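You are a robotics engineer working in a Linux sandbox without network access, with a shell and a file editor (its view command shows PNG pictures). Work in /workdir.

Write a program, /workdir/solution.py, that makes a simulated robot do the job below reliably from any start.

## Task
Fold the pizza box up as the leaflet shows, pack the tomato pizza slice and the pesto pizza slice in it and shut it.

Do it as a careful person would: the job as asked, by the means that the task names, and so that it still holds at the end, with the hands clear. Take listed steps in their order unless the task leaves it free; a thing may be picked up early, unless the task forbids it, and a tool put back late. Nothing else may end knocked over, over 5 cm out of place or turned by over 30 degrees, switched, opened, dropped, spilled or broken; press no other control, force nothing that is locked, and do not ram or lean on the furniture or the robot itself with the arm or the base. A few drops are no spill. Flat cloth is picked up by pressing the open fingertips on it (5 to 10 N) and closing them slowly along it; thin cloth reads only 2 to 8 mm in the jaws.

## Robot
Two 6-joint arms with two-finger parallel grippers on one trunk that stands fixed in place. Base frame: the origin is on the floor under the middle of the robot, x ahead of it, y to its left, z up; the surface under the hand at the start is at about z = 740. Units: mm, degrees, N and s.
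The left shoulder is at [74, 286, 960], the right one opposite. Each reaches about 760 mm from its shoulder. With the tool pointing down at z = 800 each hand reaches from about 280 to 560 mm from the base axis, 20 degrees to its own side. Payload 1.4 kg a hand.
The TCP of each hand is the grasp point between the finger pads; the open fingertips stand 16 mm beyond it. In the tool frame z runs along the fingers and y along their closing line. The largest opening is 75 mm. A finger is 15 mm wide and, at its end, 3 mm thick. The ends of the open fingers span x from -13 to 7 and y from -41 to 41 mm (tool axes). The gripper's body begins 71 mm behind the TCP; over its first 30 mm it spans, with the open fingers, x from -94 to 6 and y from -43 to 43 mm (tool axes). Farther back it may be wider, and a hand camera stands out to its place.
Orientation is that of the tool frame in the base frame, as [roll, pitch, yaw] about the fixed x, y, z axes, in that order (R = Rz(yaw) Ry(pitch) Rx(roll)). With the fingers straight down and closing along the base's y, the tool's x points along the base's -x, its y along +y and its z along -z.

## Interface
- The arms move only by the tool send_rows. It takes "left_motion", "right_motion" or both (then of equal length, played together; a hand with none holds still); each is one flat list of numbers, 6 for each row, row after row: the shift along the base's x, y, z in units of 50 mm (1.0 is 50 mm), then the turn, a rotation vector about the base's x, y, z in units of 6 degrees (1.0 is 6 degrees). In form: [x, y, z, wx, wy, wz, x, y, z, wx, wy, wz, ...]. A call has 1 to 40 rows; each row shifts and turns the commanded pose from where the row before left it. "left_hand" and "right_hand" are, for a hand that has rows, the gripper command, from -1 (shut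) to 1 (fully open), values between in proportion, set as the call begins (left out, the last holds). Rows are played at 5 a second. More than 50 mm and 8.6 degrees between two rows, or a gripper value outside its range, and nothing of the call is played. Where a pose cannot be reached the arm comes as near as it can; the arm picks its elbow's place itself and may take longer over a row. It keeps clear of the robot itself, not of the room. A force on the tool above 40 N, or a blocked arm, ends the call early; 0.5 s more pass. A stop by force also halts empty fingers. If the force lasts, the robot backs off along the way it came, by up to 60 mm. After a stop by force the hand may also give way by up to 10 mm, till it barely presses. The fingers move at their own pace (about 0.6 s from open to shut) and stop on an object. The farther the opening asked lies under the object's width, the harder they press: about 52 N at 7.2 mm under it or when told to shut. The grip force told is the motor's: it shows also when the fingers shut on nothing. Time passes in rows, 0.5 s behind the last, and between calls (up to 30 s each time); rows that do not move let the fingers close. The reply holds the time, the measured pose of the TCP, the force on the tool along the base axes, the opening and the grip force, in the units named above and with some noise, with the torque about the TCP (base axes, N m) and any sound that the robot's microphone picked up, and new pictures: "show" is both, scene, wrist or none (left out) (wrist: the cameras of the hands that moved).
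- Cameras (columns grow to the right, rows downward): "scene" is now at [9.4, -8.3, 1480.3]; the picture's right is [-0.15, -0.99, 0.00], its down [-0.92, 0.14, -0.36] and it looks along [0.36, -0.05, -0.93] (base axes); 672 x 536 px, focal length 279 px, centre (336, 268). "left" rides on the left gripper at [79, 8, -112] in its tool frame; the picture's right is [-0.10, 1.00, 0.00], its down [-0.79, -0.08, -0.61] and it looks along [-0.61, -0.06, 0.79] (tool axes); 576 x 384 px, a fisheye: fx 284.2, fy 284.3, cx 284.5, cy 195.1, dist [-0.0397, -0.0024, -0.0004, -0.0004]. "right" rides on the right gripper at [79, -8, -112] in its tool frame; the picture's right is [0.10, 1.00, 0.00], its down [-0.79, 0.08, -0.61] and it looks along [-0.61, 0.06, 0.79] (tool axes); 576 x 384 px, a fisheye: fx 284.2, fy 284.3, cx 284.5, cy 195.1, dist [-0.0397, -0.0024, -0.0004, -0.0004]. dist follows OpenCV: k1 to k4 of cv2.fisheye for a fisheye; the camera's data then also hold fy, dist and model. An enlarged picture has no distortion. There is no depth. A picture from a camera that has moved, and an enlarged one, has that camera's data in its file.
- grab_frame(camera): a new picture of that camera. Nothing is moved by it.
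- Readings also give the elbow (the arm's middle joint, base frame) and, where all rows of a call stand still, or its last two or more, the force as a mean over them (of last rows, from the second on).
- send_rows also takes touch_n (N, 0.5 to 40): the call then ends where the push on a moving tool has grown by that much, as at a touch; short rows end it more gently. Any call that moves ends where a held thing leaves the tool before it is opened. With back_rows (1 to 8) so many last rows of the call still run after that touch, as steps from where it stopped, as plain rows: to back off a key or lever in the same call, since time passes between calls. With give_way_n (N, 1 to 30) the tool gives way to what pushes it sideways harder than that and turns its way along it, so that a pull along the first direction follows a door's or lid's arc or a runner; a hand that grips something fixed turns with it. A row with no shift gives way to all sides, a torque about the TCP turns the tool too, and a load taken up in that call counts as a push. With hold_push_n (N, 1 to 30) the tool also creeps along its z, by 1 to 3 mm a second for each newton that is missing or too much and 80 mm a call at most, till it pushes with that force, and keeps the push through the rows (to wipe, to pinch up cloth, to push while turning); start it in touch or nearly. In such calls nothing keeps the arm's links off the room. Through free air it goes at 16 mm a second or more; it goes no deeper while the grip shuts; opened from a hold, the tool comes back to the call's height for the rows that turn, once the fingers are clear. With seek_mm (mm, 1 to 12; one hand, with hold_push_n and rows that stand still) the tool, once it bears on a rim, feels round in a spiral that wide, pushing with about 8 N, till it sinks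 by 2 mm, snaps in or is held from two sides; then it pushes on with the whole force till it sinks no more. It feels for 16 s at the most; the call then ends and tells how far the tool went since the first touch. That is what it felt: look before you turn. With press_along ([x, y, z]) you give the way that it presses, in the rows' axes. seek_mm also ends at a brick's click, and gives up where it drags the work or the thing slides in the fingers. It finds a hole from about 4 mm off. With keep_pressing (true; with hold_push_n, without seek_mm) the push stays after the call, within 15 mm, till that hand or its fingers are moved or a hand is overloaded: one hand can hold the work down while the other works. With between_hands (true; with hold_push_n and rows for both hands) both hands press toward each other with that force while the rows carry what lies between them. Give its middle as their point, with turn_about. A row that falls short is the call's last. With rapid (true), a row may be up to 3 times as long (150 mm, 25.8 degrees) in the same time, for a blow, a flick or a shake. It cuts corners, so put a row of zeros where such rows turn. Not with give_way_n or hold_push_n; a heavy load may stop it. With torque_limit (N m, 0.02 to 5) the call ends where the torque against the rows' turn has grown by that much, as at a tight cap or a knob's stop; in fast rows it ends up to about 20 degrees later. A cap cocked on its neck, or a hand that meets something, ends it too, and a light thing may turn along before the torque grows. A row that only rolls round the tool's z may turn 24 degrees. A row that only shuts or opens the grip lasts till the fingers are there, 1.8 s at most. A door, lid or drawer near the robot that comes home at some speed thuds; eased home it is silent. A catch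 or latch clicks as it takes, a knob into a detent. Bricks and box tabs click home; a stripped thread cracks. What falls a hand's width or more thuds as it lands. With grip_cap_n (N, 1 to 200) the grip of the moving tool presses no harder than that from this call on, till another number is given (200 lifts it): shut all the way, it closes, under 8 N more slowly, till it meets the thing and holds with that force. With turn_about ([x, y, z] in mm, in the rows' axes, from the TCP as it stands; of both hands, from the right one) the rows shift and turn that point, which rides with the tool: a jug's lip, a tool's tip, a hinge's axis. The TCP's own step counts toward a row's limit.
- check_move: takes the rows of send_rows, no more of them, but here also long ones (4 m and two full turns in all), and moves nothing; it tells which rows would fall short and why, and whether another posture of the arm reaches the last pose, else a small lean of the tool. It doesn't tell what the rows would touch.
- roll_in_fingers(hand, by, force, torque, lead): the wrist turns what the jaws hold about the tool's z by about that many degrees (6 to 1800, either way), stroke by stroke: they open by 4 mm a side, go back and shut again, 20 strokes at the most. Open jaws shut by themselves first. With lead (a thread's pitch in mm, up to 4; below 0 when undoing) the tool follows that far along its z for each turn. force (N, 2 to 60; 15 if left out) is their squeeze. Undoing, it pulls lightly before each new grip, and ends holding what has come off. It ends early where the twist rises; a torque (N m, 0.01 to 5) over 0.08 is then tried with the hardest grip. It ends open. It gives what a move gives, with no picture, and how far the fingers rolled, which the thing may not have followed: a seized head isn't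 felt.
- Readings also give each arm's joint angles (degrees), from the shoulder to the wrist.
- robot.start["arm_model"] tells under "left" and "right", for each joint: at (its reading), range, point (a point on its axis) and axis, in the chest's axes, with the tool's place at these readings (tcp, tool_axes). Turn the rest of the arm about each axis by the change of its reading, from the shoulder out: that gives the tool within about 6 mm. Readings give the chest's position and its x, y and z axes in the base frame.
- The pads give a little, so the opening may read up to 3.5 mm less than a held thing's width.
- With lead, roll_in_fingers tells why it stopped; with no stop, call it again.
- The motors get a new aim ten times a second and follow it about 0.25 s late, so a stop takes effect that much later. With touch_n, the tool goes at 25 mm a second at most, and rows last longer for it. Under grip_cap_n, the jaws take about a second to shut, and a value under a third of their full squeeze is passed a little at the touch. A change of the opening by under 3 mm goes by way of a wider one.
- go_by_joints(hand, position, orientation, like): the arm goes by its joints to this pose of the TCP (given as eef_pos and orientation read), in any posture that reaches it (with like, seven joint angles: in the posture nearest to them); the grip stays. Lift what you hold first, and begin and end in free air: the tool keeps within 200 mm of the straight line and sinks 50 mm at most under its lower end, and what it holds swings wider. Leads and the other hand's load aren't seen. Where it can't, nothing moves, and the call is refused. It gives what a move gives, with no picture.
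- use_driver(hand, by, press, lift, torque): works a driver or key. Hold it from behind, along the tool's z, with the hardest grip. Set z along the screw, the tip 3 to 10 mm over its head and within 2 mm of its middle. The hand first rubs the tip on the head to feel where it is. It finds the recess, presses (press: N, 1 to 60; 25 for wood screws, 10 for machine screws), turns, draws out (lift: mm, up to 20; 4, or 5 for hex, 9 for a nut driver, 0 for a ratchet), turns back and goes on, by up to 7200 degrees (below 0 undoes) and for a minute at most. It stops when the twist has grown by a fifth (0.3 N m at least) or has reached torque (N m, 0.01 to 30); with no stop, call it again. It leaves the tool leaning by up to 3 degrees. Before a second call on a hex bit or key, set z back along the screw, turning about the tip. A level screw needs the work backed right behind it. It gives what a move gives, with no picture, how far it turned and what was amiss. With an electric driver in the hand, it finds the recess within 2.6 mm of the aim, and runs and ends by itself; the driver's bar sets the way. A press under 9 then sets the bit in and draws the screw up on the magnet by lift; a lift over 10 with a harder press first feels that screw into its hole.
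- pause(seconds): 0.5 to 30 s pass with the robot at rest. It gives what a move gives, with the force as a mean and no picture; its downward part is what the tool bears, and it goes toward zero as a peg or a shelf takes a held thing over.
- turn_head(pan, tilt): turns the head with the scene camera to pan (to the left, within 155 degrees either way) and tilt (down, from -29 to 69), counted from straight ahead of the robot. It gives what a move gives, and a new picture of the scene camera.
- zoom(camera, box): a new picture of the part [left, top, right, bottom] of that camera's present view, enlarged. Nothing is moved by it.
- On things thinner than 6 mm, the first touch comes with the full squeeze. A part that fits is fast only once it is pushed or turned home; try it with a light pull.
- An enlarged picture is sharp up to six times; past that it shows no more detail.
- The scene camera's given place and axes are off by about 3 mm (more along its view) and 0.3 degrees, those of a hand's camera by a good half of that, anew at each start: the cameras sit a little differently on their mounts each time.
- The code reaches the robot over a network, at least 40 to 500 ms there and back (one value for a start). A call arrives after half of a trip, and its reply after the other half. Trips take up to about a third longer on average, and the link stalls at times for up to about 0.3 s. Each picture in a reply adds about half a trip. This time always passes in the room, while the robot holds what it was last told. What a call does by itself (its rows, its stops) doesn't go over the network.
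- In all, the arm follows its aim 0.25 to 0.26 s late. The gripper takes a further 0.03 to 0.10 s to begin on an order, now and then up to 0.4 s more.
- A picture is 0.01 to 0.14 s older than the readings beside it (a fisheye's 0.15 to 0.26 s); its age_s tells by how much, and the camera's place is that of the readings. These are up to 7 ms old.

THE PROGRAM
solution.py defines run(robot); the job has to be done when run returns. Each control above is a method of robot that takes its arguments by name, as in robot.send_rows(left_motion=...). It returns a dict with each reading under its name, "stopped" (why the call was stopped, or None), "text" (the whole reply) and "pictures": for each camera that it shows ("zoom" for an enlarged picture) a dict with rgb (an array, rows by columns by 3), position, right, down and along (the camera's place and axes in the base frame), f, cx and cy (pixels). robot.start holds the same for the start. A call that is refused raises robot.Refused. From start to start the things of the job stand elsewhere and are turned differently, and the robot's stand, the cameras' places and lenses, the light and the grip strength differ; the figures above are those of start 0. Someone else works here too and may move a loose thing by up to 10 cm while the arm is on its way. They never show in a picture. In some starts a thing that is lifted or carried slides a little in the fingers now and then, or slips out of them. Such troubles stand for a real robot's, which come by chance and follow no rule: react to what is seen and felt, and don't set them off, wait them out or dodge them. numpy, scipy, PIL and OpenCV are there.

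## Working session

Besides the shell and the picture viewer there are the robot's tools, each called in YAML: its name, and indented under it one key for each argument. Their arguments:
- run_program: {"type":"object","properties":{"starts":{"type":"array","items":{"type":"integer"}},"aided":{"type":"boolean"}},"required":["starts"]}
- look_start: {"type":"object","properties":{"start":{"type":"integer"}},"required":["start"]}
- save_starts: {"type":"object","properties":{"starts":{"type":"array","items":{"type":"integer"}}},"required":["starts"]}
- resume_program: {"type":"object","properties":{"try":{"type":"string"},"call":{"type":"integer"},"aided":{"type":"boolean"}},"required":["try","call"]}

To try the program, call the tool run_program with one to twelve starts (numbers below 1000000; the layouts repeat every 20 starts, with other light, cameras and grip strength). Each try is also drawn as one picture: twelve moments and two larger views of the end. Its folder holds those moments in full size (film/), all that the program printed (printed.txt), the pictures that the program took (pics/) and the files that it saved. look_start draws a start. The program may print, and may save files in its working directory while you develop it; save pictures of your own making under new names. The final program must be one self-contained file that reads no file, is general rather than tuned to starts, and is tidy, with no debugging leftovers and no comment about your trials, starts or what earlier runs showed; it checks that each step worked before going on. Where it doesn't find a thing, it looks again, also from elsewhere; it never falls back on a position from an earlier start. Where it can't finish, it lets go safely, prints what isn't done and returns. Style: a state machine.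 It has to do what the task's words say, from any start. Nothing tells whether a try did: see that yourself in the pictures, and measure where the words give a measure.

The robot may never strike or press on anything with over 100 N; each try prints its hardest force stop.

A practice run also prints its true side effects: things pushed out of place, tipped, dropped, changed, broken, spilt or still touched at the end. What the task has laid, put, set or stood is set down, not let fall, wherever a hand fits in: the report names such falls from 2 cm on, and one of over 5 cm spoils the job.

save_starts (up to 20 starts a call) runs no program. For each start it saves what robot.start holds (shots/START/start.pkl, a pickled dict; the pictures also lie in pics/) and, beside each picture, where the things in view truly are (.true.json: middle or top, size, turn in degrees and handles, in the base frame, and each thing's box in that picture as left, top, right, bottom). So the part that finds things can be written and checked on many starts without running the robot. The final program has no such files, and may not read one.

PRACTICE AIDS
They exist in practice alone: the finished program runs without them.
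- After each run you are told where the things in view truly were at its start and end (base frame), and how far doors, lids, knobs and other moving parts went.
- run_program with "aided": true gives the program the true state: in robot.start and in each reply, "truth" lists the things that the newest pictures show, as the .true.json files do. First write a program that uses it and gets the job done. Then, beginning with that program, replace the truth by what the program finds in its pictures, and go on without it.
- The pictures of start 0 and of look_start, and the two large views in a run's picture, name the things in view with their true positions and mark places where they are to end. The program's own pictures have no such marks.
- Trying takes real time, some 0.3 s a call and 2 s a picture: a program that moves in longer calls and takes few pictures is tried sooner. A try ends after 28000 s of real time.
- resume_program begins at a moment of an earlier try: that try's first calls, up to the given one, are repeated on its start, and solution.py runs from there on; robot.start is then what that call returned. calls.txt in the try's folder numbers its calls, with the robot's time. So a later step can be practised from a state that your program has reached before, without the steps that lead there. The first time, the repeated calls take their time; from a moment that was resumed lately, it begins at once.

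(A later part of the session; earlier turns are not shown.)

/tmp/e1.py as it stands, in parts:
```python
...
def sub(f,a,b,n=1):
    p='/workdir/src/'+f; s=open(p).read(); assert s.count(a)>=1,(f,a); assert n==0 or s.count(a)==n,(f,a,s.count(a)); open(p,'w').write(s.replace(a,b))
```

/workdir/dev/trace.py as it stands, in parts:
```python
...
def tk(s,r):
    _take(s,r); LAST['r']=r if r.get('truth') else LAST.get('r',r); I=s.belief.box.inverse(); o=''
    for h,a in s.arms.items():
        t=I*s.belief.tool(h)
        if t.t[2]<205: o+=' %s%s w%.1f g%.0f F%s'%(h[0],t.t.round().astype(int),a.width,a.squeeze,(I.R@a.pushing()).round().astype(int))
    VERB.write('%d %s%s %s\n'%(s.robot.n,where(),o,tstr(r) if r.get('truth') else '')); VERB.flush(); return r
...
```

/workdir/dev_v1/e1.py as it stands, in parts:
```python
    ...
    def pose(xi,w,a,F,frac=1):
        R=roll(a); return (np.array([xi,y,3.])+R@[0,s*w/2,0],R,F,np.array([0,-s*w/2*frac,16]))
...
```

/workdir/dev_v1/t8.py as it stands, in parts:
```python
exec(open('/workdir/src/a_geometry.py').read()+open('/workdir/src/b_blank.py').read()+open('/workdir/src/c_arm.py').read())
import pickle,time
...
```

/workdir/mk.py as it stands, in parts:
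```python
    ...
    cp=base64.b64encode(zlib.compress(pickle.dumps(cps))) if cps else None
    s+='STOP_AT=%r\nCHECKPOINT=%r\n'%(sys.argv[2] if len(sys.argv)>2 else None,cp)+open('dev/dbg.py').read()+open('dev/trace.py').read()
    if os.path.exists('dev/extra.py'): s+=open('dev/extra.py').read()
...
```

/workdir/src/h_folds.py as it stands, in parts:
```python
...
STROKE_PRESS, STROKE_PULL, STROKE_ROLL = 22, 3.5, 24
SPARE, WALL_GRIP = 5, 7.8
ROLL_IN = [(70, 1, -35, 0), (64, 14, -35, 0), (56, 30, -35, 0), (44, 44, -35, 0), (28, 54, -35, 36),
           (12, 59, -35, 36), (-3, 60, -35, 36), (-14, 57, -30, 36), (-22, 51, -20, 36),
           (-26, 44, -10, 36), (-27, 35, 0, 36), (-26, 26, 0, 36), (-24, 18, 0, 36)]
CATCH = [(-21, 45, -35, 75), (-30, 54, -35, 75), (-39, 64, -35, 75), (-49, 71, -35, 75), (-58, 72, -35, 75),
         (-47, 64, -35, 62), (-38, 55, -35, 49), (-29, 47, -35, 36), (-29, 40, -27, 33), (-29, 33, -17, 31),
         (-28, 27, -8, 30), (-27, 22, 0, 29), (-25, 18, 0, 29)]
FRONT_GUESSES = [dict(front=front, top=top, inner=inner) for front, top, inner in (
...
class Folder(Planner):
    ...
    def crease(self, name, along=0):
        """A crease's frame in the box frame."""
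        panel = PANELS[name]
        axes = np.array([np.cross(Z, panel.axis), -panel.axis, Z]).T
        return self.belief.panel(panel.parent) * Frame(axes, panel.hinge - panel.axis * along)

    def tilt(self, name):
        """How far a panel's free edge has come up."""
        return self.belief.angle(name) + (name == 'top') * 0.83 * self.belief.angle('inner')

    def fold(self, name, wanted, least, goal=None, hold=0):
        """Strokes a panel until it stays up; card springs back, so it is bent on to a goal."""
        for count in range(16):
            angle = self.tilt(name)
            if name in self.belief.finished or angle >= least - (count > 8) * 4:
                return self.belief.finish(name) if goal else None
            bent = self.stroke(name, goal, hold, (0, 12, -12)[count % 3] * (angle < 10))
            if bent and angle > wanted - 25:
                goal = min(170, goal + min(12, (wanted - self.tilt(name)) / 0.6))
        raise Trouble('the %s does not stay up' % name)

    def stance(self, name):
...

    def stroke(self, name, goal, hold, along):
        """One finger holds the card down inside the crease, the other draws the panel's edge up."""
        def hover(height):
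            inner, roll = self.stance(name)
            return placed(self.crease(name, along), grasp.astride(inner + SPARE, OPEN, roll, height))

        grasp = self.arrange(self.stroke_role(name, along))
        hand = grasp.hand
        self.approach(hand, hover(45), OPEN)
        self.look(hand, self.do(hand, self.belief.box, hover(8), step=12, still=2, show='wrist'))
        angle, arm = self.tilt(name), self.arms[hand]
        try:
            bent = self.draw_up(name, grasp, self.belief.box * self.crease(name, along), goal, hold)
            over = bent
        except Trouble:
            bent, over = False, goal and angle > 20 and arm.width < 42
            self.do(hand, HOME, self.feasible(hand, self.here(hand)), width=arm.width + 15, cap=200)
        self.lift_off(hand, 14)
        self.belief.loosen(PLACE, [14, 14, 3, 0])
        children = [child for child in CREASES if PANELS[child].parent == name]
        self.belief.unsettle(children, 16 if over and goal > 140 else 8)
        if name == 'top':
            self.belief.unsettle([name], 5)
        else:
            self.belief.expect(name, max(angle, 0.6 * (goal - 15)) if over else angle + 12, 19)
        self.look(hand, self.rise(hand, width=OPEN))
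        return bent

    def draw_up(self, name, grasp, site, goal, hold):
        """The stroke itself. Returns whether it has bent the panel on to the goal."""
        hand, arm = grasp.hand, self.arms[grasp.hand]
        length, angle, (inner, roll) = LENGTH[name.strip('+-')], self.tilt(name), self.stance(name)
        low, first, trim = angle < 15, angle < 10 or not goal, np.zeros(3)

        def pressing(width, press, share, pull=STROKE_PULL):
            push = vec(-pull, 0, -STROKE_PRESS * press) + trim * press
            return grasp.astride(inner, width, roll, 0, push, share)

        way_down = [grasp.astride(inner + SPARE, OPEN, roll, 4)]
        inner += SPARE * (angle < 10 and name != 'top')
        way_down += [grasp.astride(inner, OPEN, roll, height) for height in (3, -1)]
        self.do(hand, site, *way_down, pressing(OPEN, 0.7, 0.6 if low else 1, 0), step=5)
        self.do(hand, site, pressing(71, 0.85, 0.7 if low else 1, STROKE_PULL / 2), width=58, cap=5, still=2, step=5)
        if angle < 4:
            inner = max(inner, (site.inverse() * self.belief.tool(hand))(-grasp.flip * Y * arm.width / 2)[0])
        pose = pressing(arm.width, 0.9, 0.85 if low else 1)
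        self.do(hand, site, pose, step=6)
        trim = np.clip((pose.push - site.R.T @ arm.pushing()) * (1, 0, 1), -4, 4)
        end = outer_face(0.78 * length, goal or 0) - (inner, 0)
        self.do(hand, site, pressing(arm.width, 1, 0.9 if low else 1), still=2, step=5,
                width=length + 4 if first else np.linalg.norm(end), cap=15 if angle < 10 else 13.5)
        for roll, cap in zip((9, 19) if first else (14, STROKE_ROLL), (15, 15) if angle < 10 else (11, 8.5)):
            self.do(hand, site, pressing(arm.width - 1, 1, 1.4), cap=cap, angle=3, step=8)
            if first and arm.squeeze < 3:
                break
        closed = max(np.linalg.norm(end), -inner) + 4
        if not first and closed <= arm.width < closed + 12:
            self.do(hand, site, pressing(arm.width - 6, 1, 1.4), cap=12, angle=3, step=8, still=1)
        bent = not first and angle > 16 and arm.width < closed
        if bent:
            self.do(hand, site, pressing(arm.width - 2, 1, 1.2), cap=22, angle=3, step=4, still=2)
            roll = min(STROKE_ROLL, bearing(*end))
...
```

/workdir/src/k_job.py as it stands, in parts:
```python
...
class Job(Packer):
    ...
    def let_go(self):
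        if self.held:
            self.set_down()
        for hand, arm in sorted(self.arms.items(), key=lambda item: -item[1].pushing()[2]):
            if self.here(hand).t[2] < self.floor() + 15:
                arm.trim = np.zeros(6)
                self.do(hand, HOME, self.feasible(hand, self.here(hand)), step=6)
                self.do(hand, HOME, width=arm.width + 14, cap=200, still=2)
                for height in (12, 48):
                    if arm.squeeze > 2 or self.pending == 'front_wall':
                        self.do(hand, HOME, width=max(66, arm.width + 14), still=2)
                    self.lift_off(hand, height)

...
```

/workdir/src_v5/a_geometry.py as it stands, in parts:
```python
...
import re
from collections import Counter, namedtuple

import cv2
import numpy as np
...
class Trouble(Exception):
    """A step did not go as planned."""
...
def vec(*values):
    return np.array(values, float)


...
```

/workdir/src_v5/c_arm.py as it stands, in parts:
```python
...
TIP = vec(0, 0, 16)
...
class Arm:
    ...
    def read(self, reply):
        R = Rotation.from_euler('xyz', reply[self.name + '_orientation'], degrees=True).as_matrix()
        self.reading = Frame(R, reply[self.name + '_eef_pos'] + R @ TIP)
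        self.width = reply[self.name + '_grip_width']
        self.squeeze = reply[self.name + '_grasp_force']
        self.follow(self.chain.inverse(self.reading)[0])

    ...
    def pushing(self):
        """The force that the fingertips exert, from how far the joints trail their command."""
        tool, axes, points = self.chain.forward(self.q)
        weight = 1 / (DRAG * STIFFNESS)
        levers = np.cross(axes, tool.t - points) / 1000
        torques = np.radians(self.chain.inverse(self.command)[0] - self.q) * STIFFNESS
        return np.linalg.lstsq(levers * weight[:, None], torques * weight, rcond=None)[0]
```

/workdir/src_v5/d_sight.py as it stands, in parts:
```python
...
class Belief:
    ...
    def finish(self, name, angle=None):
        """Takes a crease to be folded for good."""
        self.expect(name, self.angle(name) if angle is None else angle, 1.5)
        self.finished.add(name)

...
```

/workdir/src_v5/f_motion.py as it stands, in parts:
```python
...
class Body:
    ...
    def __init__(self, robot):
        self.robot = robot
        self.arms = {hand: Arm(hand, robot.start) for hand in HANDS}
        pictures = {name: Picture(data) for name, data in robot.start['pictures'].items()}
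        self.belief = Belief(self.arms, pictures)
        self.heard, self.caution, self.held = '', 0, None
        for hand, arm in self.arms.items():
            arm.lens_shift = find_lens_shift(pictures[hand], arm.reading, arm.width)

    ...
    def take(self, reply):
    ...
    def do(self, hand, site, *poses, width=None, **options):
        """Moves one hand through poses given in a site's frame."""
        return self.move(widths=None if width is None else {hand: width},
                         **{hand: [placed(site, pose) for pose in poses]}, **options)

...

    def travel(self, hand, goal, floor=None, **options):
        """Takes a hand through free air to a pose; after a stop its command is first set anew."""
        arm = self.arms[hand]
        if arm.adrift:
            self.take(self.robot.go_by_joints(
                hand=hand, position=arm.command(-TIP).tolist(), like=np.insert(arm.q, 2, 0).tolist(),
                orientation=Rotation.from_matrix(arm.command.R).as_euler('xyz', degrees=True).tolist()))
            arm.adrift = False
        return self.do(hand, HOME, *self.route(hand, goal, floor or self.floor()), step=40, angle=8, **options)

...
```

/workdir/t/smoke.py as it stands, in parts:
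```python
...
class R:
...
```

```bash
cd /workdir; mv dev/extra.py dev/w2.py; cat dev/dbg.py | head -70; ls runs | tail -22 | tr '\n' ' '; ls runs/076_start7; grep -h -i "stop" runs/07[3-7]*/log.txt | cut -c1-220 | head -30
```

```text
import pickle, base64, io, time
T0=time.time(); CALLS=open('calltimes.txt','w')
np.set_printoptions(precision=1,suppress=True,linewidth=200)
_log=open('log.txt','w')
def log(*a):
    _log.write(' '.join(str(x) for x in a)+'\n'); _log.flush()
TN={'right side':'side+','left side':'side-','right front ear':'front ear+','left front ear':'front ear-','right back ear':'back ear+','left back ear':'back ear-','front wall':'front','wall top':'top','inner wall':'inner','back wall':'back','lid':'lid','right lid wing':'wing+','left lid wing':'wing-','lid flap':'flap'}
SH=lambda n:n.replace('front ear','fe').replace('back ear','be')
def truth(r): return {t['name'].replace('pizza box ','').replace('pizza box','box'):t for t in r.get('truth',[])}
def tangles(r): return {TN[n]:t['now'] for n,t in truth(r).items() if n in TN}
def tstr(r,only=None):
    b=truth(r).get('box')
    return ('T(%d,%d,%d,%d,%d) '%(*b['centre'][:2],b['centre'][2]-741,b['yaw'],b['tilt']) if b else 'T ')+' '.join('%s=%d'%(SH(n),round(a)) for n,a in sorted(tangles(r).items()) if abs(a)>1.5 and (not only or any(o in n for o in only)))
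def bstr(B,only=None): return 'B(%.0f,%.0f,%.1f) '%tuple(B.x[:3])+' '.join('%s=%d'%(SH(n),round(B.angle(n))) for n in sorted(CREASES) if abs(B.angle(n))>1.5 and (not only or any(o in n for o in only)))
class Spy:
    """counts calls, logs notes"""
    def __init__(s,robot,n=0): s.r=robot; s.start=robot.start; s.Refused=robot.Refused; s.n=n
    def __getattr__(s,name):
        def call(**k):
            t=time.time(); r=getattr(s.r,name)(**k); s.n+=1; CALLS.write('%d %s at %.1f took %.1f sim %.1f pics %d\n'%(s.n,name,t-T0,time.time()-t,r.get('time_s',0),len(r.get('pictures') or {}))); CALLS.flush()
            if name!='check_move':
              for l in r['text'].split('\n'):
                if not l.startswith(('time_s','left_','right_','chest','head pan','left joints allow','right joints allow','stops so far')) and name!='zoom': log('  NOTE',s.n,l[:200])
            return r
        return call
def overlay(B,name,pic,fit=None):
    im=cv2.resize(pic.data['rgb'],None,fx=2,fy=2,interpolation=cv2.INTER_CUBIC); x=B.x if fit is None else fit.x
    idx,own,al,asd,fac,ont=B.outline(name,pic,x)
    if len(idx):
      pts=B.linearise(name,pic,x,idx,own,np.zeros(2))[2]; u=pic.project(B.camera(name,pic,x)[0].inverse()(pts))
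      good=set(fit.index[fit.agree]) if fit else set()
      for i,p,o in zip(idx,u,ont): cv2.circle(im,(int(p[0]*2+1),int(p[1]*2+1)),2,(0,0,255) if i in good else (255,0,0) if o else (255,0,255),-1)
    return im
def save(job,tag):
    r=job.robot; job.robot=None; rep=job.__dict__.pop('reply',None); job.__dict__.pop('picture',None)
    pickle.dump((r.n,freeze(job)),open('cp_%s.pkl'%tag,'wb')); job.robot=r; job.reply=rep; log('== checkpoint',tag,'call',r.n)
def freeze(o):
    if isinstance(o,(Frame,Pose)): return ('@',type(o).__name__,[freeze(v) for v in o])
    if isinstance(o,np.ndarray): return ('#',o.tolist())
    if isinstance(o,np.generic): return o.item()
    if isinstance(o,dict): return {k:freeze(v) for k,v in o.items()}
    if isinstance(o,list): return [freeze(v) for v in o]
    if isinstance(o,tuple) and hasattr(o,'_fields'): return ('@',type(o).__name__,[freeze(v) for v in o])
    if hasattr(o,'__dict__') and type(o).__name__ in globals(): return ('$',type(o).__name__,freeze(o.__dict__))
    return o
def thaw(o):
    if isinstance(o,tuple) and o and isinstance(o[0],str):
        if o[0]=='@': return globals()[o[1]](*[thaw(v) for v in o[2]])
        if o[0]=='#': return np.array(o[1])
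        if o[0]=='$':
            c=globals()[o[1]]; r=c.__new__(c); r.__dict__.update(thaw(o[2])); return r
    if isinstance(o,dict): return {k:thaw(v) for k,v in o.items()}
    if isinstance(o,list): return [thaw(v) for v in o]
    return o
def restore(robot):
    n,st=pickle.loads(base64.b64decode(CHECKPOINT)); job=thaw(st); job.robot=Spy(robot,n); job.belief.arms=job.arms; job.reply=robot.start
    return job
072_start12 072_start14 072_start15 072_start18 072_start2 072_start7 072_start8 073_start1 073_start12 073_start14 073_start15 073_start18 073_start2 073_start7 073_start8 074_start12 074_start15 074_start7 075_start14 076_start12 076_start15 076_start7 calls.txt
calltimes.txt
film
film.png
log.txt
look_100.pkl
look_116.pkl
look_117.pkl
look_15.pkl
look_16.pkl
look_17.pkl
look_3.pkl
look_32.pkl
look_33.pkl
look_4.pkl
look_41.pkl
look_42.pkl
look_50.pkl
look_51.pkl
look_59.pkl
look_6.pkl
look_67.pkl
look_68.pkl
look_69.pkl
look_7.pkl
look_81.pkl
look_82.pkl
look_99.pkl
pics
printed.txt
solution.py
verb.txt
  NOTE 92 stopped in row 3 (left hand): the arm was blocked (hand on something outside); the commanded pose is now the measured one
  NOTE 106 stopped in row 5 (left hand): the arm was blocked (hand on something outside); the commanded pose is now the measured one
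  NOTE 275 stopped in row 2 (right hand): the force on the tool passed its limit at 40 N (the readings are from after the stop); the commanded pose is now the measured one
275 TROUBLE in front_wall ['front_wall:1893', 'roll_front:1472'] the arm stopped: stopped in row 2 (right hand): the force on the tool passed its limit at 40 N (the readings are from after the stop); the commanded p
  NOTE 303 stopped in row 10 (right hand): the held thing left the tool; the commanded pose is now the measured one
  NOTE 279 stopped in row 5 (left hand): the force on the tool passed its limit at 40 N (the readings are from after the stop); the commanded pose is now the measured one
  NOTE 293 stopped in row 4 (left hand): the force on the tool passed its limit at 40 N (the readings are from after the stop); the commanded pose is now the measured one
  NOTE 342 stopped in row 3 (left hand): the force on the tool passed its limit at 40 N (the readings are from after the stop); the commanded pose is now the measured one
  NOTE 367 stopped in row 5 (left hand): the force on the tool passed its limit at 40 N (the readings are from after the stop); the commanded pose is now the measured one
  NOTE 395 stopped in row 5 (left hand): the force on the tool passed its limit at 40 N (the readings are from after the stop); the commanded pose is now the measured one
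  NOTE 403 stopped in row 5 (left hand): the force on the tool passed its limit at 40 N (the readings are from after the stop); the commanded pose is now the measured one
  NOTE 411 stopped in row 5 (left hand): the force on the tool passed its limit at 40 N (the readings are from after the stop); the commanded pose is now the measured one
  NOTE 476 stopped in row 3 (left hand): the force on the tool passed its limit at 40 N (the readings are from after the stop); the commanded pose is now the measured one
  NOTE 34 stopped in row 3 (left hand): the force on the tool passed its limit at 40 N (the readings are from after the stop); the commanded pose is now the measured one
  NOTE 95 stopped in row 3 (left hand): the arm was blocked (hand on something outside); the commanded pose is now the measured one
  NOTE 58 stopped in row 6 (left hand): the arm was blocked (hand on something outside); the commanded pose is now the measured one
  NOTE 115 stopped in row 4 (left hand): the force on the tool passed its limit at 40 N (the readings are from after the stop); the commanded pose is now the measured one
  NOTE 143 stopped in row 2 (left hand): the force on the tool passed its limit at 40 N (the readings are from after the stop); the commanded pose is now the measured one
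  NOTE 353 stopped in row 5 (left hand): the force on the tool passed its limit at 40 N (the readings are from after the stop); the commanded pose is now the measured one
  NOTE 732 stopped in row 3 (left hand): the arm was blocked (hand on something outside); the commanded pose is now the measured one
  NOTE 107 stopped in row 5 (left hand): the arm was blocked (hand on something outside); the commanded pose is now the measured one
  NOTE 119 stopped in row 5 (left hand): the force on the tool passed its limit at 40 N (the readings are from after the stop); the commanded pose is now the measured one
  NOTE 315 stopped in row 2 (left hand): the force on the tool passed its limit at 40 N (the readings are from after the stop); the commanded pose is now the measured one
  NOTE 312 stopped in row 3 (left hand): the force on the tool passed its limit at 40 N (the readings are from after the stop); the commanded pose is now the measured one
  NOTE 414 stopped in row 2 (left hand): the force on the tool passed its limit at 40 N (the readings are from after the stop); the commanded pose is now the measured one
  NOTE 471 stopped in row 1 (left hand): the force on the tool passed its limit at 40 N (the readings are from after the stop); the commanded pose is now the measured one
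  NOTE 656 stopped in row 6 (left hand): the force on the tool passed its limit at 40 N (the readings are from after the stop); the commanded pose is now the measured one
  NOTE 1361 stopped in row 7 (left hand): the force on the tool passed its limit at 40 N (the readings are from after the stop); the commanded pose is now the measured one
  NOTE 41 stopped in row 2 (left hand): the force on the tool passed its limit at 40 N (the readings are from after the stop); the commanded pose is now the measured one
  NOTE 344 stopped in row 2 (left hand): the arm was blocked (hand on something outside); the commanded pose is now the measured one
```

```bash
cd /workdir; cp -r src src_v6; python3 - <<'E'
exec(open('/tmp/e1.py').read())
sub('h_folds.py','''(-47, 64, -35, 62), (-38, 55, -35, 49), (-29, 47, -35, 36), (-29, 40, -27, 33), (-29, 33, -17, 31),
         (-28, 27, -8, 30), (-27, 22, 0, 29), (-25, 18, 0, 29)]''','''(-47, 64, -35, 62), (-38, 55, -35, 49), (-29, 47, -35, 36), (-24, 42, -27, 29), (-21, 36, -17, 24),
         (-20, 30, -8, 23), (-21, 24, 0, 24), (-24, 18, 0, 27)]''')
sub('h_folds.py','''SPARE, WALL_GRIP = 5, 7.8
''','''SPARE, WALL_GRIP = 5, 7.8
EDGE_GRIPS, EDGE_SPOTS = (22, 27, 19, 32), (0, 12, -12)
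''')
sub('h_folds.py','''        for count in range(16):
            angle = self.tilt(name)
            if name in self.belief.finished or angle >= least - (count > 8) * 4:
                return self.belief.finish(name) if goal else None
            bent = self.stroke(name, goal, hold, (0, 12, -12)[count % 3] * (angle < 10))
            if bent and angle > wanted - 25:
                goal = min(170, goal + min(12, (wanted - self.tilt(name)) / 0.6))
        raise Trouble('the %s does not stay up' % name)
''','''        count, self.firmness = 0, 1
        while name not in self.belief.finished and self.tilt(name) < least - np.clip(count - 6, 0, 5):
            if count == 14:
                raise Trouble('the %s does not stay up' % name)
            angle = self.tilt(name)
            if self.stroke(name, goal, hold, count * (angle < 10)) and angle > wanted - 25:
                goal = min(170, goal + min(12, (wanted - self.tilt(name)) / 0.6))
            count += 1
        if goal and name not in self.belief.finished:
            self.belief.finish(name)
''')
sub('h_folds.py','''    def stroke(self, name, goal, hold, along):
        """One finger holds the card down inside the crease, the other draws the panel's edge up."""
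''','''    def stroke(self, name, goal, hold, attempt):
        """One finger holds the card down inside the crease, the other draws the panel's edge up."""
        along, grip = EDGE_SPOTS[attempt % 3], EDGE_GRIPS[attempt % 4]

''')
sub('h_folds.py','''            bent = self.draw_up(name, grasp, self.belief.box * self.crease(name, along), goal, hold)
            over = bent
        except Trouble:
            bent, over = False, goal and angle > 20 and arm.width < 42
''','''            over = bent = self.draw_up(name, grasp, self.belief.box * self.crease(name, along), goal, hold, grip)
            self.firmness = min(1, self.firmness + 0.04)
        except Trouble:
            bent, over = False, goal and angle > 20 and arm.width < 42
            self.firmness = max(0.7, self.firmness - 0.1)
''')
sub('h_folds.py','def draw_up(self, name, grasp, site, goal, hold):','def draw_up(self, name, grasp, site, goal, hold, grip):')
sub('h_folds.py','push = vec(-pull, 0, -STROKE_PRESS * press) + trim * press','push = vec(-pull, 0, -STROKE_PRESS * self.firmness * press) + trim * press')
sub('h_folds.py','pressing(71, 0.85, 0.7','pressing(71, 0.78, 0.7')
sub('h_folds.py','''        for roll, cap in zip((9, 19) if first else (14, STROKE_ROLL), (15, 15) if angle < 10 else (11, 8.5)):
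            self.do(hand, site, pressing(arm.width - 1, 1, 1.4), cap=cap, angle=3, step=8)
''','''        if angle < 10:
            rolls = roll + 4, roll + 4, roll + 6.5, roll + 9, roll + 13, 19
            caps = 15, grip, grip + 1, grip + 3, grip + 2, 15
        else:
            rolls, caps = (9, 19) if first else (14, STROKE_ROLL), (11, 8.5)
        for roll, cap in zip(rolls, caps):
            self.do(hand, site, pressing(arm.width - 1, 1, 1.4), cap=cap, angle=2 if roll < 14 and low else 3, step=8)
''')
sub('f_motion.py',"self.heard, self.caution, self.held = '', 0, None","self.heard, self.held = '', None\n        self.caution, self.firmness = 0, 1")
sub('f_motion.py','''        """Takes a hand through free air to a pose; after a stop its command is first set anew."""
        arm = self.arms[hand]
        if arm.adrift:
            self.take(self.robot.go_by_joints(
                hand=hand, position=arm.command(-TIP).tolist(), like=np.insert(arm.q, 2, 0).tolist(),
                orientation=Rotation.from_matrix(arm.command.R).as_euler('xyz', degrees=True).tolist()))
            arm.adrift = False
        return''','''        """Takes a hand through free air to a pose."""
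        if self.arms[hand].adrift:
            self.anchor(hand)
        return''')
sub('f_motion.py','''    def travel(self,''','''    def anchor(self, hand):
        """Sets a hand's command anew, since a stop leaves it known only roughly."""
        arm = self.arms[hand]
        with suppress(self.robot.Refused):
            self.take(self.robot.go_by_joints(
                hand=hand, position=arm.command(-TIP).tolist(), like=np.insert(arm.q, 2, 0).tolist(),
                orientation=Rotation.from_matrix(arm.command.R).as_euler('xyz', degrees=True).tolist()))
            arm.adrift = False

    def travel(self,''')
sub('a_geometry.py','from collections import Counter, namedtuple\n','from collections import Counter, namedtuple\nfrom contextlib import suppress\n')
sub('k_job.py',"if arm.squeeze > 2 or self.pending == 'front_wall':","if arm.squeeze > 2:")
s=open('dev/trace.py').read()
s=s.replace("F%s'%(h[0],t.t.round().astype(int),a.width,a.squeeze,(I.R@a.pushing()).round().astype(int))","F%s W%d'%(h[0],t.t.round().astype(int),a.width,a.squeeze,(I.R@a.pushing()).round().astype(int),np.linalg.norm(r.get(h+'_wrist_force',[0])))")
open('dev/trace.py','w').write(s)
E
python3 mk.py dev; cd t; time python3 smoke.py 6 2>&1 | tail -5; FAIL=0.01 python3 smoke.py 6 2>&1 | tail -4
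```

```text
3:survey 6:calibrate 132:side_walls 172:ears 250:front_wall 412:lid_edges 426:back_wall 466:packing 496:shut 
start 6 calls 496 7s
3:survey 6:calibrate 122:side_walls 163:ears 241:front_wall 319:recover 322:survey 326:calibrate 423:lid_edges 437:back_wall 477:packing 512:shut 
lid_edges: the arm stopped: in row 1: force
start 6 calls 512 9s
real	0m8.115s
user	0m7.860s
sys	0m0.234s
```

run_program:
  starts: [20,21,23,24,25,29,30,31,33,36,37,39]
  aided: true

```text
start 20: the program ran to its end; ended at 1864 s after 798 calls; force stops 1, the hardest at 40 N; side effects: none; picture: runs/077_start20/film.png
truly, at the start (base frame, mm): pizza box middle [281.0, 36.0, 741.0], turned 28.0 degrees; tomato pizza slice middle [362.0, -205.0, 763.0], turned 177.0 degrees; pizza box inside top [280.0, 37.0, 743.0], turned 28.0 degrees; pesto pizza slice middle [352.0, -305.0, 763.0], turned 170.0 degrees; serving board middle [357.0, -255.0, 746.0], turned 174.0 degrees; pizza box right lid wing middle [265.0, 262.0, 741.0], turned to 0.0 degrees (shut 90.0, open 0.0); pizza box lid flap middle [141.0, 302.0, 741.0], turned to 0.0 degrees (shut 90.0, open 0.0); pizza box lid middle [185.0, 218.0, 741.0], turned to 0.0 degrees (shut 90.0, open 0.0); pizza box right back ear middle [321.0, 175.0, 741.0], turned to 0.0 degrees (shut 90.0, open 0.0); pizza box inner wall middle [349.0, -96.0, 741.0], turned to 0.0 degrees (shut 90.0, open 0.0); pizza box left front ear middle [241.0, -104.0, 741.0], turned to 0.0 degrees (shut 90.0, open 0.0); pizza box wall top middle [339.0, -77.0, 741.0], turned to 0.0 degrees (shut 90.0, open 0.0); pizza box back wall middle [232.0, 129.0, 741.0], turned to -0.0 degrees (shut 90.0, open 0.0); pizza box front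 wall middle [329.0, -57.0, 741.0], turned to -0.0 degrees (shut 90.0, open 0.0); pizza box left lid wing middle [104.0, 178.0, 741.0], turned to 0.0 degrees (shut 90.0, open 0.0); pizza box right side middle [369.0, 82.0, 741.0], turned to 0.0 degrees (shut 90.0, open 0.0)
truly, at the end (base frame, mm): pizza box middle [338.0, 100.0, 741.0], turned 0.0 degrees; tomato pizza slice middle [302.0, 100.0, 754.0], turned -90.0 degrees; pizza box inside top [338.0, 102.0, 743.0], turned 0.0 degrees; pesto pizza slice middle [375.0, 103.0, 754.0], turned -90.0 degrees; serving board middle [357.0, -256.0, 746.0], turned 174.0 degrees; slim beaker middle [400.0, -790.0, 796.0], turned -90.0 degrees; pizza box left back ear middle [277.0, 183.0, 760.0], turned to 89.2 degrees (shut 90.0, open 0.0); pizza box back wall middle [338.0, 188.0, 760.0], turned to 86.2 degrees (shut 90.0, open 0.0); beaker ring middle [256.0, -839.0, 748.0], turned -82.0 degrees; pizza box right back ear middle [398.0, 184.0, 760.0], turned to 89.2 degrees (shut 90.0, open 0.0)
truly, parts that move: pizza box right lid wing turns from 90 (shut) to 0 (open) degrees: 0 at the start, 0 to 162.2 on the way, 93.2 at the end; pizza box lid flap turns from 90 (shut) to 0 (open) degrees: 0 at the start, 0 to 116.1 on the way, 83.1 at the end; pizza box lid turns from 90 (shut) to 0 (open) degrees: 0 at the start, -0.5 to 96.1 on the way, 96.1 at the end; pizza box right back ear turns from 90 (shut) to 0 (open) degrees: 0 at the start, -38.2 to 148.6 on the way, 89.2 at the end; pizza box inner wall turns from 90 (shut) to 0 (open) degrees: 0 at the start, -1.3 to 110.4 on the way, 97.8 at the end; pizza box left front ear turns from 90 (shut) to 0 (open) degrees: 0 at the start, -45.5 to 150.3 on the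 way, 89.5 at the end; pizza box wall top turns from 90 (shut) to 0 (open) degrees: 0 at the start, 0 to 98.3 on the way, 81 at the end; pizza box back wall turns from 90 (shut) to 0 (open) degrees: -0 at the start, -0.4 to 90.7 on the way, 86.2 at the end
ears: a pose of the left hand is out of reach

start 21: the program ran to its end; ended at 2443 s after 1084 calls; force stops 1, the hardest at 40 N; side effects: none; picture: runs/077_start21/film.png
truly, at the start (base frame, mm): pizza box middle [470.0, 170.0, 741.0], turned 14.0 degrees; tomato pizza slice middle [509.0, -116.0, 763.0], turned 141.0 degrees; pizza box inside top [470.0, 171.0, 743.0], turned 14.0 degrees; pesto pizza slice middle [442.0, -190.0, 763.0], turned 134.0 degrees; pizza box left side middle [373.0, 146.0, 741.0], turned to 0.0 degrees (shut 90.0, open 0.0); pizza box left back ear middle [348.0, 247.0, 741.0], turned to 0.0 degrees (shut 90.0, open 0.0); pizza box left front ear middle [398.0, 43.0, 741.0], turned to 0.0 degrees (shut 90.0, open 0.0); beaker ring middle [407.0, -739.0, 748.0], turned -82.0 degrees; slim beaker middle [550.0, -690.0, 796.0], turned -90.0 degrees; pizza box back wall middle [445.0, 272.0, 741.0], turned to -0.0 degrees (shut 90.0, open 0.0); pizza box front wall middle [495.0, 67.0, 741.0], turned to -0.0 degrees (shut 90.0, open 0.0); pizza box left lid wing middle [332.0, 350.0, 741.0], turned to 0.0 degrees (shut 90.0, open 0.0); pizza box wall top middle [500.0, 46.0, 741.0], turned to 0.0 degrees (shut 90.0, open 0.0); pizza box inner wall middle [505.0, 25.0, 741.0], turned to 0.0 degrees (shut 90.0, open 0.0); pizza box lid middle [421.0, 369.0, 741.0], turned to 0.0 degrees (shut 90.0, open 0.0); pizza box right side middle [567.0,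 193.0, 741.0], turned to 0.0 degrees (shut 90.0, open 0.0)
truly, at the end (base frame, mm): pizza box middle [394.0, 105.0, 741.0], turned 1.0 degrees; tomato pizza slice middle [360.0, 103.0, 754.0], turned -90.0 degrees; pizza box inside top [394.0, 106.0, 743.0], turned 1.0 degrees; pesto pizza slice middle [430.0, 107.0, 754.0], turned -90.0 degrees; beaker ring middle [407.0, -739.0, 748.0], turned -82.0 degrees; pizza box left back ear middle [333.0, 187.0, 760.0], turned to 89.2 degrees (shut 90.0, open 0.0); pizza box back wall middle [393.0, 192.0, 760.0], turned to 86.2 degrees (shut 90.0, open 0.0); slim beaker middle [550.0, -690.0, 796.0], turned -90.0 degrees; pizza box right back ear middle [454.0, 189.0, 760.0], turned to 89.2 degrees (shut 90.0, open 0.0)
truly, parts that move: pizza box left side turns from 90 (shut) to 0 (open) degrees: 0 at the start, 0 to 146.8 on the way, 89.8 at the end; pizza box left back ear turns from 90 (shut) to 0 (open) degrees: 0 at the start, -30.6 to 148 on the way, 89.2 at the end; pizza box left front ear turns from 90 (shut) to 0 (open) degrees: 0 at the start, -30.6 to 148.8 on the way, 89.5 at the end; pizza box back wall turns from 90 (shut) to 0 (open) degrees: -0 at the start, -0.7 to 90.7 on the way, 86.2 at the end; pizza box front wall turns from 90 (shut) to 0 (open) degrees: -0 at the start, -0.3 to 90.7 on the way, 89.2 at the end; pizza box left lid wing turns from 90 (shut) to 0 (open) degrees: 0 at the start, 0 to 150 on the way, 88.8 at the end; pizza box wall top turns from 90 (shut) to 0 (open) degrees: 0 at the start, -0.1 to 98.2 on the way, 81.5 at the end; pizza box inner wall turns from 90 (shut) to 0 (open) degrees: 0 at the start, -1.4 to 110.2 on the way, 97.3 at the end
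front_wall: the top does not stay up

start 23: the program ran to its end; ended at 2592 s after 1059 calls; force stops 0; side effects: none; picture: runs/077_start23/film.png
truly, at the start (base frame, mm): pizza box middle [326.0, 73.0, 741.0], turned 32.0 degrees; tomato pizza slice middle [554.0, -265.0, 763.0], turned 76.0 degrees; pizza box inside top [325.0, 75.0, 743.0], turned 32.0 degrees; pesto pizza slice middle [458.0, -235.0, 763.0], turned 69.0 degrees; pizza box left side middle [242.0, 20.0, 741.0], turned to 0.0 degrees (shut 90.0, open 0.0); pizza box left back ear middle [186.0, 108.0, 741.0], turned to 0.0 degrees (shut 90.0, open 0.0); pizza box back wall middle [270.0, 162.0, 741.0], turned to -0.0 degrees (shut 90.0, open 0.0); pizza box left front ear middle [298.0, -70.0, 741.0], turned to 0.0 degrees (shut 90.0, open 0.0); pizza box front wall middle [382.0, -16.0, 741.0], turned to -0.0 degrees (shut 90.0, open 0.0); pizza box right side middle [411.0, 126.0, 741.0], turned to 0.0 degrees (shut 90.0, open 0.0); pizza box wall top middle [394.0, -35.0, 741.0], turned to 0.0 degrees (shut 90.0, open 0.0); pizza box right back ear middle [355.0, 215.0, 741.0], turned to 0.0 degrees (shut 90.0, open 0.0); pizza box inner wall middle [406.0, -53.0, 741.0], turned to 0.0 degrees (shut 90.0, open 0.0); pizza box left lid wing middle [139.0, 201.0, 741.0], turned to 0.0 degrees (shut 90.0, open 0.0); pizza box lid middle [217.0, 247.0, 741.0], turned to 0.0 degrees (shut 90.0, open 0.0); pizza box right front ear middle [467.0, 37.0, 741.0], turned to 0.0 degrees (shut 90.0, open 0.0)
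truly, at the end (base frame, mm): pizza box middle [341.0, 94.0, 741.0], turned 1.0 degrees; tomato pizza slice middle [304.0, 101.0, 754.0], turned 91.0 degrees; pizza box inside top [341.0, 96.0, 743.0], turned 1.0 degrees; pesto pizza slice middle [377.0, 102.0, 754.0], turned 91.0 degrees; pizza box left back ear middle [280.0, 177.0, 760.0], turned to 89.2 degrees (shut 90.0, open 0.0); pizza box back wall middle [340.0, 182.0, 760.0], turned to 86.9 degrees (shut 90.0, open 0.0); pizza box right back ear middle [400.0, 179.0, 760.0], turned to 89.2 degrees (shut 90.0, open 0.0); serving board middle [506.0, -250.0, 746.0], turned 73.0 degrees
truly, parts that move: pizza box left side turns from 90 (shut) to 0 (open) degrees: 0 at the start, 0 to 142 on the way, 89.5 at the end; pizza box left back ear turns from 90 (shut) to 0 (open) degrees: 0 at the start, -17.7 to 147.7 on the way, 89.2 at the end; pizza box back wall turns from 90 (shut) to 0 (open) degrees: -0 at the start, -0.6 to 90.7 on the way, 86.9 at the end; pizza box left front ear turns from 90 (shut) to 0 (open) degrees: 0 at the start, -17.7 to 149.4 on the way, 89.5 at the end; pizza box front wall turns from 90 (shut) to 0 (open) degrees: -0 at the start, -0.2 to 90.8 on the way, 89.2 at the end; pizza box right side turns from 90 (shut) to 0 (open) degrees: 0 at the start, 0 to 144.5 on the way, 89.5 at the end; pizza box wall top turns from 90 (shut) to 0 (open) degrees: 0 at the start, -0.1 to 98 on the way, 81.6 at the end; pizza box right back ear turns from 90 (shut) to 0 (open) degrees: 0 at the start, -24.3 to 148.5 on the way, 89.2 at the end
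front_wall: the top does not stay up

start 24: the program ran to its end; ended at 1975 s after 763 calls; force stops 1, the hardest at 40 N; side effects: none; picture: runs/077_start24/film.png
truly, at the start (base frame, mm): pizza box middle [445.0, 216.0, 741.0], turned 2.0 degrees; tomato pizza slice middle [338.0, -87.0, 763.0], turned -154.0 degrees; pizza box inside top [444.0, 218.0, 743.0], turned 2.0 degrees; pesto pizza slice middle [377.0, -179.0, 763.0], turned -161.0 degrees; pizza box left side middle [344.0, 213.0, 741.0], turned to 0.0 degrees (shut 90.0, open 0.0); serving board middle [358.0, -133.0, 746.0], turned -157.0 degrees; pizza box left front ear middle [348.0, 107.0, 741.0], turned to 0.0 degrees (shut 90.0, open 0.0); pizza box left back ear middle [342.0, 318.0, 741.0], turned to 0.0 degrees (shut 90.0, open 0.0); pizza box front wall middle [448.0, 111.0, 741.0], turned to -0.0 degrees (shut 90.0, open 0.0); pizza box back wall middle [441.0, 322.0, 741.0], turned to -0.0 degrees (shut 90.0, open 0.0); pizza box wall top middle [448.0, 89.0, 741.0], turned to 0.0 degrees (shut 90.0, open 0.0); pizza box inner wall middle [449.0, 68.0, 741.0], turned to 0.0 degrees (shut 90.0, open 0.0); pizza box left lid wing middle [347.0, 421.0, 741.0], turned to 0.0 degrees (shut 90.0, open 0.0); pizza box right side middle [545.0, 219.0, 741.0], turned to 0.0 degrees (shut 90.0, open 0.0); pizza box lid middle [438.0, 422.0, 741.0], turned to 0.0 degrees (shut 90.0, open 0.0); pizza box right front ear middle [548.0, 114.0, 741.0], turned to 0.0 degrees (shut 90.0, open 0.0)
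truly, at the end (base frame, mm): pizza box middle [351.0, 105.0, 741.0], turned 1.0 degrees; tomato pizza slice middle [316.0, 105.0, 754.0], turned -90.0 degrees; pizza box inside top [351.0, 107.0, 743.0], turned 1.0 degrees; pesto pizza slice middle [377.0, -182.0, 763.0], turned -162.0 degrees; serving board middle [358.0, -135.0, 746.0], turned -158.0 degrees; pizza box lid flap middle [345.0, 358.0, 870.0], turned to 45.2 degrees (shut 90.0, open 0.0); pizza box wall top middle [353.0, 21.0, 779.0], turned to 80.9 degrees (shut 90.0, open 0.0); pizza box front wall middle [353.0, 18.0, 760.0], turned to 89.3 degrees (shut 90.0, open 0.0); pizza box inner wall middle [353.0, 25.0, 761.0], turned to 97.9 degrees (shut 90.0, open 0.0); pizza box left lid wing middle [269.0, 281.0, 822.0], turned to 88.7 degrees (shut 90.0, open 0.0); pizza box lid middle [347.0, 289.0, 809.0], turned to -0.6 degrees (shut 90.0, open 0.0); pizza box right side middle [432.0, 107.0, 760.0], turned to 89.9 degrees (shut 90.0, open 0.0); pizza box left side middle [269.0, 103.0, 760.0], turned to 89.8 degrees (shut 90.0, open 0.0); pizza box right lid wing middle [423.0, 285.0, 822.0], turned to 93.4 degrees (shut 90.0, open 0.0); pizza box left back ear middle [289.0, 187.0, 760.0], turned to 88.6 degrees (shut 90.0, open 0.0); pizza box back wall middle [349.0, 207.0, 752.0], turned to 35.3 degrees (shut 90.0, open 0.0)
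truly, parts that move: pizza box left side turns from 90 (shut) to 0 (open) degrees: 0 at the start, 0 to 144.3 on the way, 89.8 at the end; pizza box left front ear turns from 90 (shut) to 0 (open) degrees: 0 at the start, -23.9 to 148.9 on the way, 89.5 at the end; pizza box left back ear turns from 90 (shut) to 0 (open) degrees: 0 at the start, -23.9 to 148.6 on the way, 88.6 at the end; pizza box front wall turns from 90 (shut) to 0 (open) degrees: -0 at the start, -0.2 to 90.7 on the way, 89.3 at the end; pizza box back wall turns from 90 (shut) to 0 (open) degrees: -0 at the start, -0.5 to 80.1 on the way, 35.3 at the end; pizza box wall top turns from 90 (shut) to 0 (open) degrees: 0 at the start, -0.1 to 98.4 on the way, 80.9 at the end; pizza box inner wall turns from 90 (shut) to 0 (open) degrees: 0 at the start, -1.3 to 111.1 on the way, 97.9 at the end; pizza box left lid wing turns from 90 (shut) to 0 (open) degrees: 0 at the start, 0 to 149.8 on the way, 88.7 at the end
packing: a pose of the right hand is out of reach
packing: a pose of the right hand is out of reach
packing: a pose of the right hand is out of reach
packing: a pose of the right hand is out of reach
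packing: a pose of the right hand is out of reach
packing: a pose of the right hand is out of reach
packing: a pose of the right hand is out of reach
Not done: the slices are not both packed; the lid is not shut.

start 25: the program ran to its end; ended at 2054 s after 866 calls; force stops 1, the hardest at 40 N; side effects: none; picture: runs/077_start25/film.png
truly, at the start (base frame, mm): pizza box middle [324.0, 277.0, 741.0], turned 33.0 degrees; tomato pizza slice middle [334.0, -157.0, 763.0], turned -57.0 degrees; pizza box inside top [323.0, 278.0, 743.0], turned 33.0 degrees; pesto pizza slice middle [421.0, -108.0, 763.0], turned -64.0 degrees; pizza box back wall middle [266.0, 364.0, 741.0], turned to -0.0 degrees (shut 90.0, open 0.0); pizza box right back ear middle [349.0, 419.0, 741.0], turned to 0.0 degrees (shut 90.0, open 0.0); pizza box right side middle [407.0, 332.0, 741.0], turned to 0.0 degrees (shut 90.0, open 0.0); pizza box left back ear middle [183.0, 309.0, 741.0], turned to 0.0 degrees (shut 90.0, open 0.0); pizza box left side middle [240.0, 221.0, 741.0], turned to 0.0 degrees (shut 90.0, open 0.0); pizza box lid middle [210.0, 448.0, 741.0], turned to 0.0 degrees (shut 90.0, open 0.0); pizza box front wall middle [382.0, 189.0, 741.0], turned to -0.0 degrees (shut 90.0, open 0.0); pizza box right lid wing middle [285.0, 500.0, 741.0], turned to 0.0 degrees (shut 90.0, open 0.0); pizza box right front ear middle [465.0, 243.0, 741.0], turned to 0.0 degrees (shut 90.0, open 0.0); pizza box wall top middle [394.0, 170.0, 741.0], turned to 0.0 degrees (shut 90.0, open 0.0); pizza box left lid wing middle [133.0, 400.0, 741.0], turned to 0.0 degrees (shut 90.0, open 0.0); pizza box inner wall middle [406.0, 152.0, 741.0], turned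 to 0.0 degrees (shut 90.0, open 0.0)
truly, at the end (base frame, mm): pizza box middle [345.0, 118.0, 741.0], turned 1.0 degrees; tomato pizza slice middle [308.0, 119.0, 754.0], turned 89.0 degrees; pizza box inside top [345.0, 120.0, 743.0], turned 1.0 degrees; pesto pizza slice middle [380.0, 121.0, 754.0], turned 90.0 degrees; slim beaker middle [400.0, -690.0, 796.0], turned -90.0 degrees; beaker ring middle [257.0, -739.0, 748.0], turned -82.0 degrees; pizza box left back ear middle [284.0, 201.0, 760.0], turned to 89.2 degrees (shut 90.0, open 0.0); pizza box back wall middle [344.0, 206.0, 760.0], turned to 86.8 degrees (shut 90.0, open 0.0); spacer tube middle [430.0, -800.0, 790.0], turned -90.0 degrees; pizza box right back ear middle [404.0, 202.0, 760.0], turned to 89.2 degrees (shut 90.0, open 0.0); pizza box left lid wing middle [268.0, 122.0, 761.0], turned to 88.7 degrees (shut 90.0, open 0.0); pizza box left side middle [263.0, 117.0, 760.0], turned to 89.5 degrees (shut 90.0, open 0.0); pizza box lid middle [345.0, 125.0, 775.0], turned to 95.5 degrees (shut 90.0, open 0.0)
truly, parts that move: pizza box back wall turns from 90 (shut) to 0 (open) degrees: -0 at the start, -0.8 to 90.7 on the way, 86.8 at the end; pizza box right back ear turns from 90 (shut) to 0 (open) degrees: 0 at the start, -25.8 to 136 on the way, 89.2 at the end; pizza box right side turns from 90 (shut) to 0 (open) degrees: 0 at the start, -0.1 to 145 on the way, 89.5 at the end; pizza box left back ear turns from 90 (shut) to 0 (open) degrees: 0 at the start, -9.5 to 148.2 on the way, 89.2 at the end; pizza box left side turns from 90 (shut) to 0 (open) degrees: 0 at the start, 0 to 140.4 on the way, 89.5 at the end; pizza box lid turns from 90 (shut) to 0 (open) degrees: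 0 at the start, -0.8 to 95.7 on the way, 95.5 at the end; pizza box front wall turns from 90 (shut) to 0 (open) degrees: -0 at the start, -0.2 to 90.8 on the way, 89.3 at the end; pizza box right lid wing turns from 90 (shut) to 0 (open) degrees: 0 at the start, 0 to 164 on the way, 96.2 at the end
front_wall: the front wall has not stayed rolled in

start 29: the program ran to its end; ended at 1883 s after 785 calls; force stops 1, the hardest at 40 N; side effects: none; picture: runs/077_start29/film.png
truly, at the start (base frame, mm): pizza box middle [283.0, 131.0, 741.0], turned 10.0 degrees; tomato pizza slice middle [291.0, -133.0, 763.0], turned -141.0 degrees; pizza box inside top [283.0, 132.0, 743.0], turned 10.0 degrees; pesto pizza slice middle [350.0, -214.0, 763.0], turned -148.0 degrees; serving board middle [320.0, -173.0, 746.0], turned -144.0 degrees; pizza box right side middle [382.0, 148.0, 741.0], turned to 0.0 degrees (shut 90.0, open 0.0); pizza box front wall middle [301.0, 27.0, 741.0], turned to -0.0 degrees (shut 90.0, open 0.0); pizza box wall top middle [305.0, 6.0, 741.0], turned to 0.0 degrees (shut 90.0, open 0.0); pizza box right front ear middle [400.0, 44.0, 741.0], turned to 0.0 degrees (shut 90.0, open 0.0); pizza box back wall middle [265.0, 235.0, 741.0], turned to -0.0 degrees (shut 90.0, open 0.0); pizza box left side middle [184.0, 114.0, 741.0], turned to 0.0 degrees (shut 90.0, open 0.0); pizza box inner wall middle [309.0, -16.0, 741.0], turned to 0.0 degrees (shut 90.0, open 0.0); pizza box right back ear middle [364.0, 251.0, 741.0], turned to 0.0 degrees (shut 90.0, open 0.0); pizza box left front ear middle [203.0, 9.0, 741.0], turned to 0.0 degrees (shut 90.0, open 0.0); pizza box left back ear middle [167.0,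 217.0, 741.0], turned to 0.0 degrees (shut 90.0, open 0.0); pizza box lid middle [248.0, 333.0, 741.0], turned to 0.0 degrees (shut 90.0, open 0.0)
truly, at the end (base frame, mm): pizza box middle [362.0, 104.0, 741.0], turned 0.0 degrees; tomato pizza slice middle [320.0, 111.0, 754.0], turned 92.0 degrees; pizza box inside top [362.0, 106.0, 743.0], turned 0.0 degrees; pesto pizza slice middle [396.0, 111.0, 754.0], turned -92.0 degrees; slim beaker middle [400.0, -740.0, 796.0], turned -90.0 degrees; beaker ring middle [257.0, -789.0, 748.0], turned -82.0 degrees; pizza box left back ear middle [302.0, 188.0, 760.0], turned to 89.2 degrees (shut 90.0, open 0.0); pizza box back wall middle [362.0, 192.0, 760.0], turned to 86.7 degrees (shut 90.0, open 0.0); serving board middle [321.0, -174.0, 746.0], turned -144.0 degrees; pizza box right back ear middle [423.0, 188.0, 760.0], turned to 89.2 degrees (shut 90.0, open 0.0); spacer tube middle [430.0, -850.0, 790.0], turned -90.0 degrees
truly, parts that move: pizza box right side turns from 90 (shut) to 0 (open) degrees: 0 at the start, 0 to 146.5 on the way, 89.5 at the end; pizza box front wall turns from 90 (shut) to 0 (open) degrees: -0 at the start, -0.2 to 90 on the way, 89.3 at the end; pizza box wall top turns from 90 (shut) to 0 (open) degrees: 0 at the start, -0.1 to 97.5 on the way, 81 at the end; pizza box right front ear turns from 90 (shut) to 0 (open) degrees: 0 at the start, -29.2 to 149.5 on the way, 89.4 at the end; pizza box back wall turns from 90 (shut) to 0 (open) degrees: -0 at the start, -0.8 to 90.7 on the way, 86.7 at the end; pizza box left side turns from 90 (shut) to 0 (open) degrees: 0 at the start, 0 to 148.3 on the way, 90 at the end; pizza box inner wall turns from 90 (shut) to 0 (open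) degrees: 0 at the start, -1.8 to 111.6 on the way, 97.8 at the end; pizza box right back ear turns from 90 (shut) to 0 (open) degrees: 0 at the start, -29.1 to 146.5 on the way, 89.2 at the end

start 30: the program ran to its end; ended at 2993 s after 1166 calls; force stops 0; side effects: none; picture: runs/077_start30/film.png
truly, at the start (base frame, mm): pizza box middle [303.0, 47.0, 741.0], turned -16.0 degrees; tomato pizza slice middle [360.0, -261.0, 763.0], turned 93.0 degrees; pizza box inside top [304.0, 49.0, 743.0], turned -16.0 degrees; pesto pizza slice middle [260.0, -262.0, 763.0], turned 86.0 degrees; serving board middle [310.0, -261.0, 746.0], turned 90.0 degrees; pizza box left side middle [207.0, 74.0, 741.0], turned to 0.0 degrees (shut 90.0, open 0.0); pizza box back wall middle [332.0, 148.0, 741.0], turned to -0.0 degrees (shut 90.0, open 0.0); pizza box front wall middle [274.0, -54.0, 741.0], turned to -0.0 degrees (shut 90.0, open 0.0); pizza box left back ear middle [236.0, 175.0, 741.0], turned to 0.0 degrees (shut 90.0, open 0.0); pizza box left front ear middle [178.0, -27.0, 741.0], turned to 0.0 degrees (shut 90.0, open 0.0); pizza box right side middle [400.0, 19.0, 741.0], turned to 0.0 degrees (shut 90.0, open 0.0); pizza box wall top middle [268.0, -75.0, 741.0], turned to 0.0 degrees (shut 90.0, open 0.0); pizza box inner wall middle [263.0, -96.0, 741.0], turned to 0.0 degrees (shut 90.0, open 0.0); pizza box right back ear middle [428.0, 120.0, 741.0], turned to 0.0 degrees (shut 90.0, open 0.0); pizza box right front ear middle [370.0, -82.0, 741.0], turned to 0.0 degrees (shut 90.0, open 0.0); pizza box lid middle [360.0, 244.0, 741.0], turned to 0.0 degrees (shut 90.0, open 0.0)
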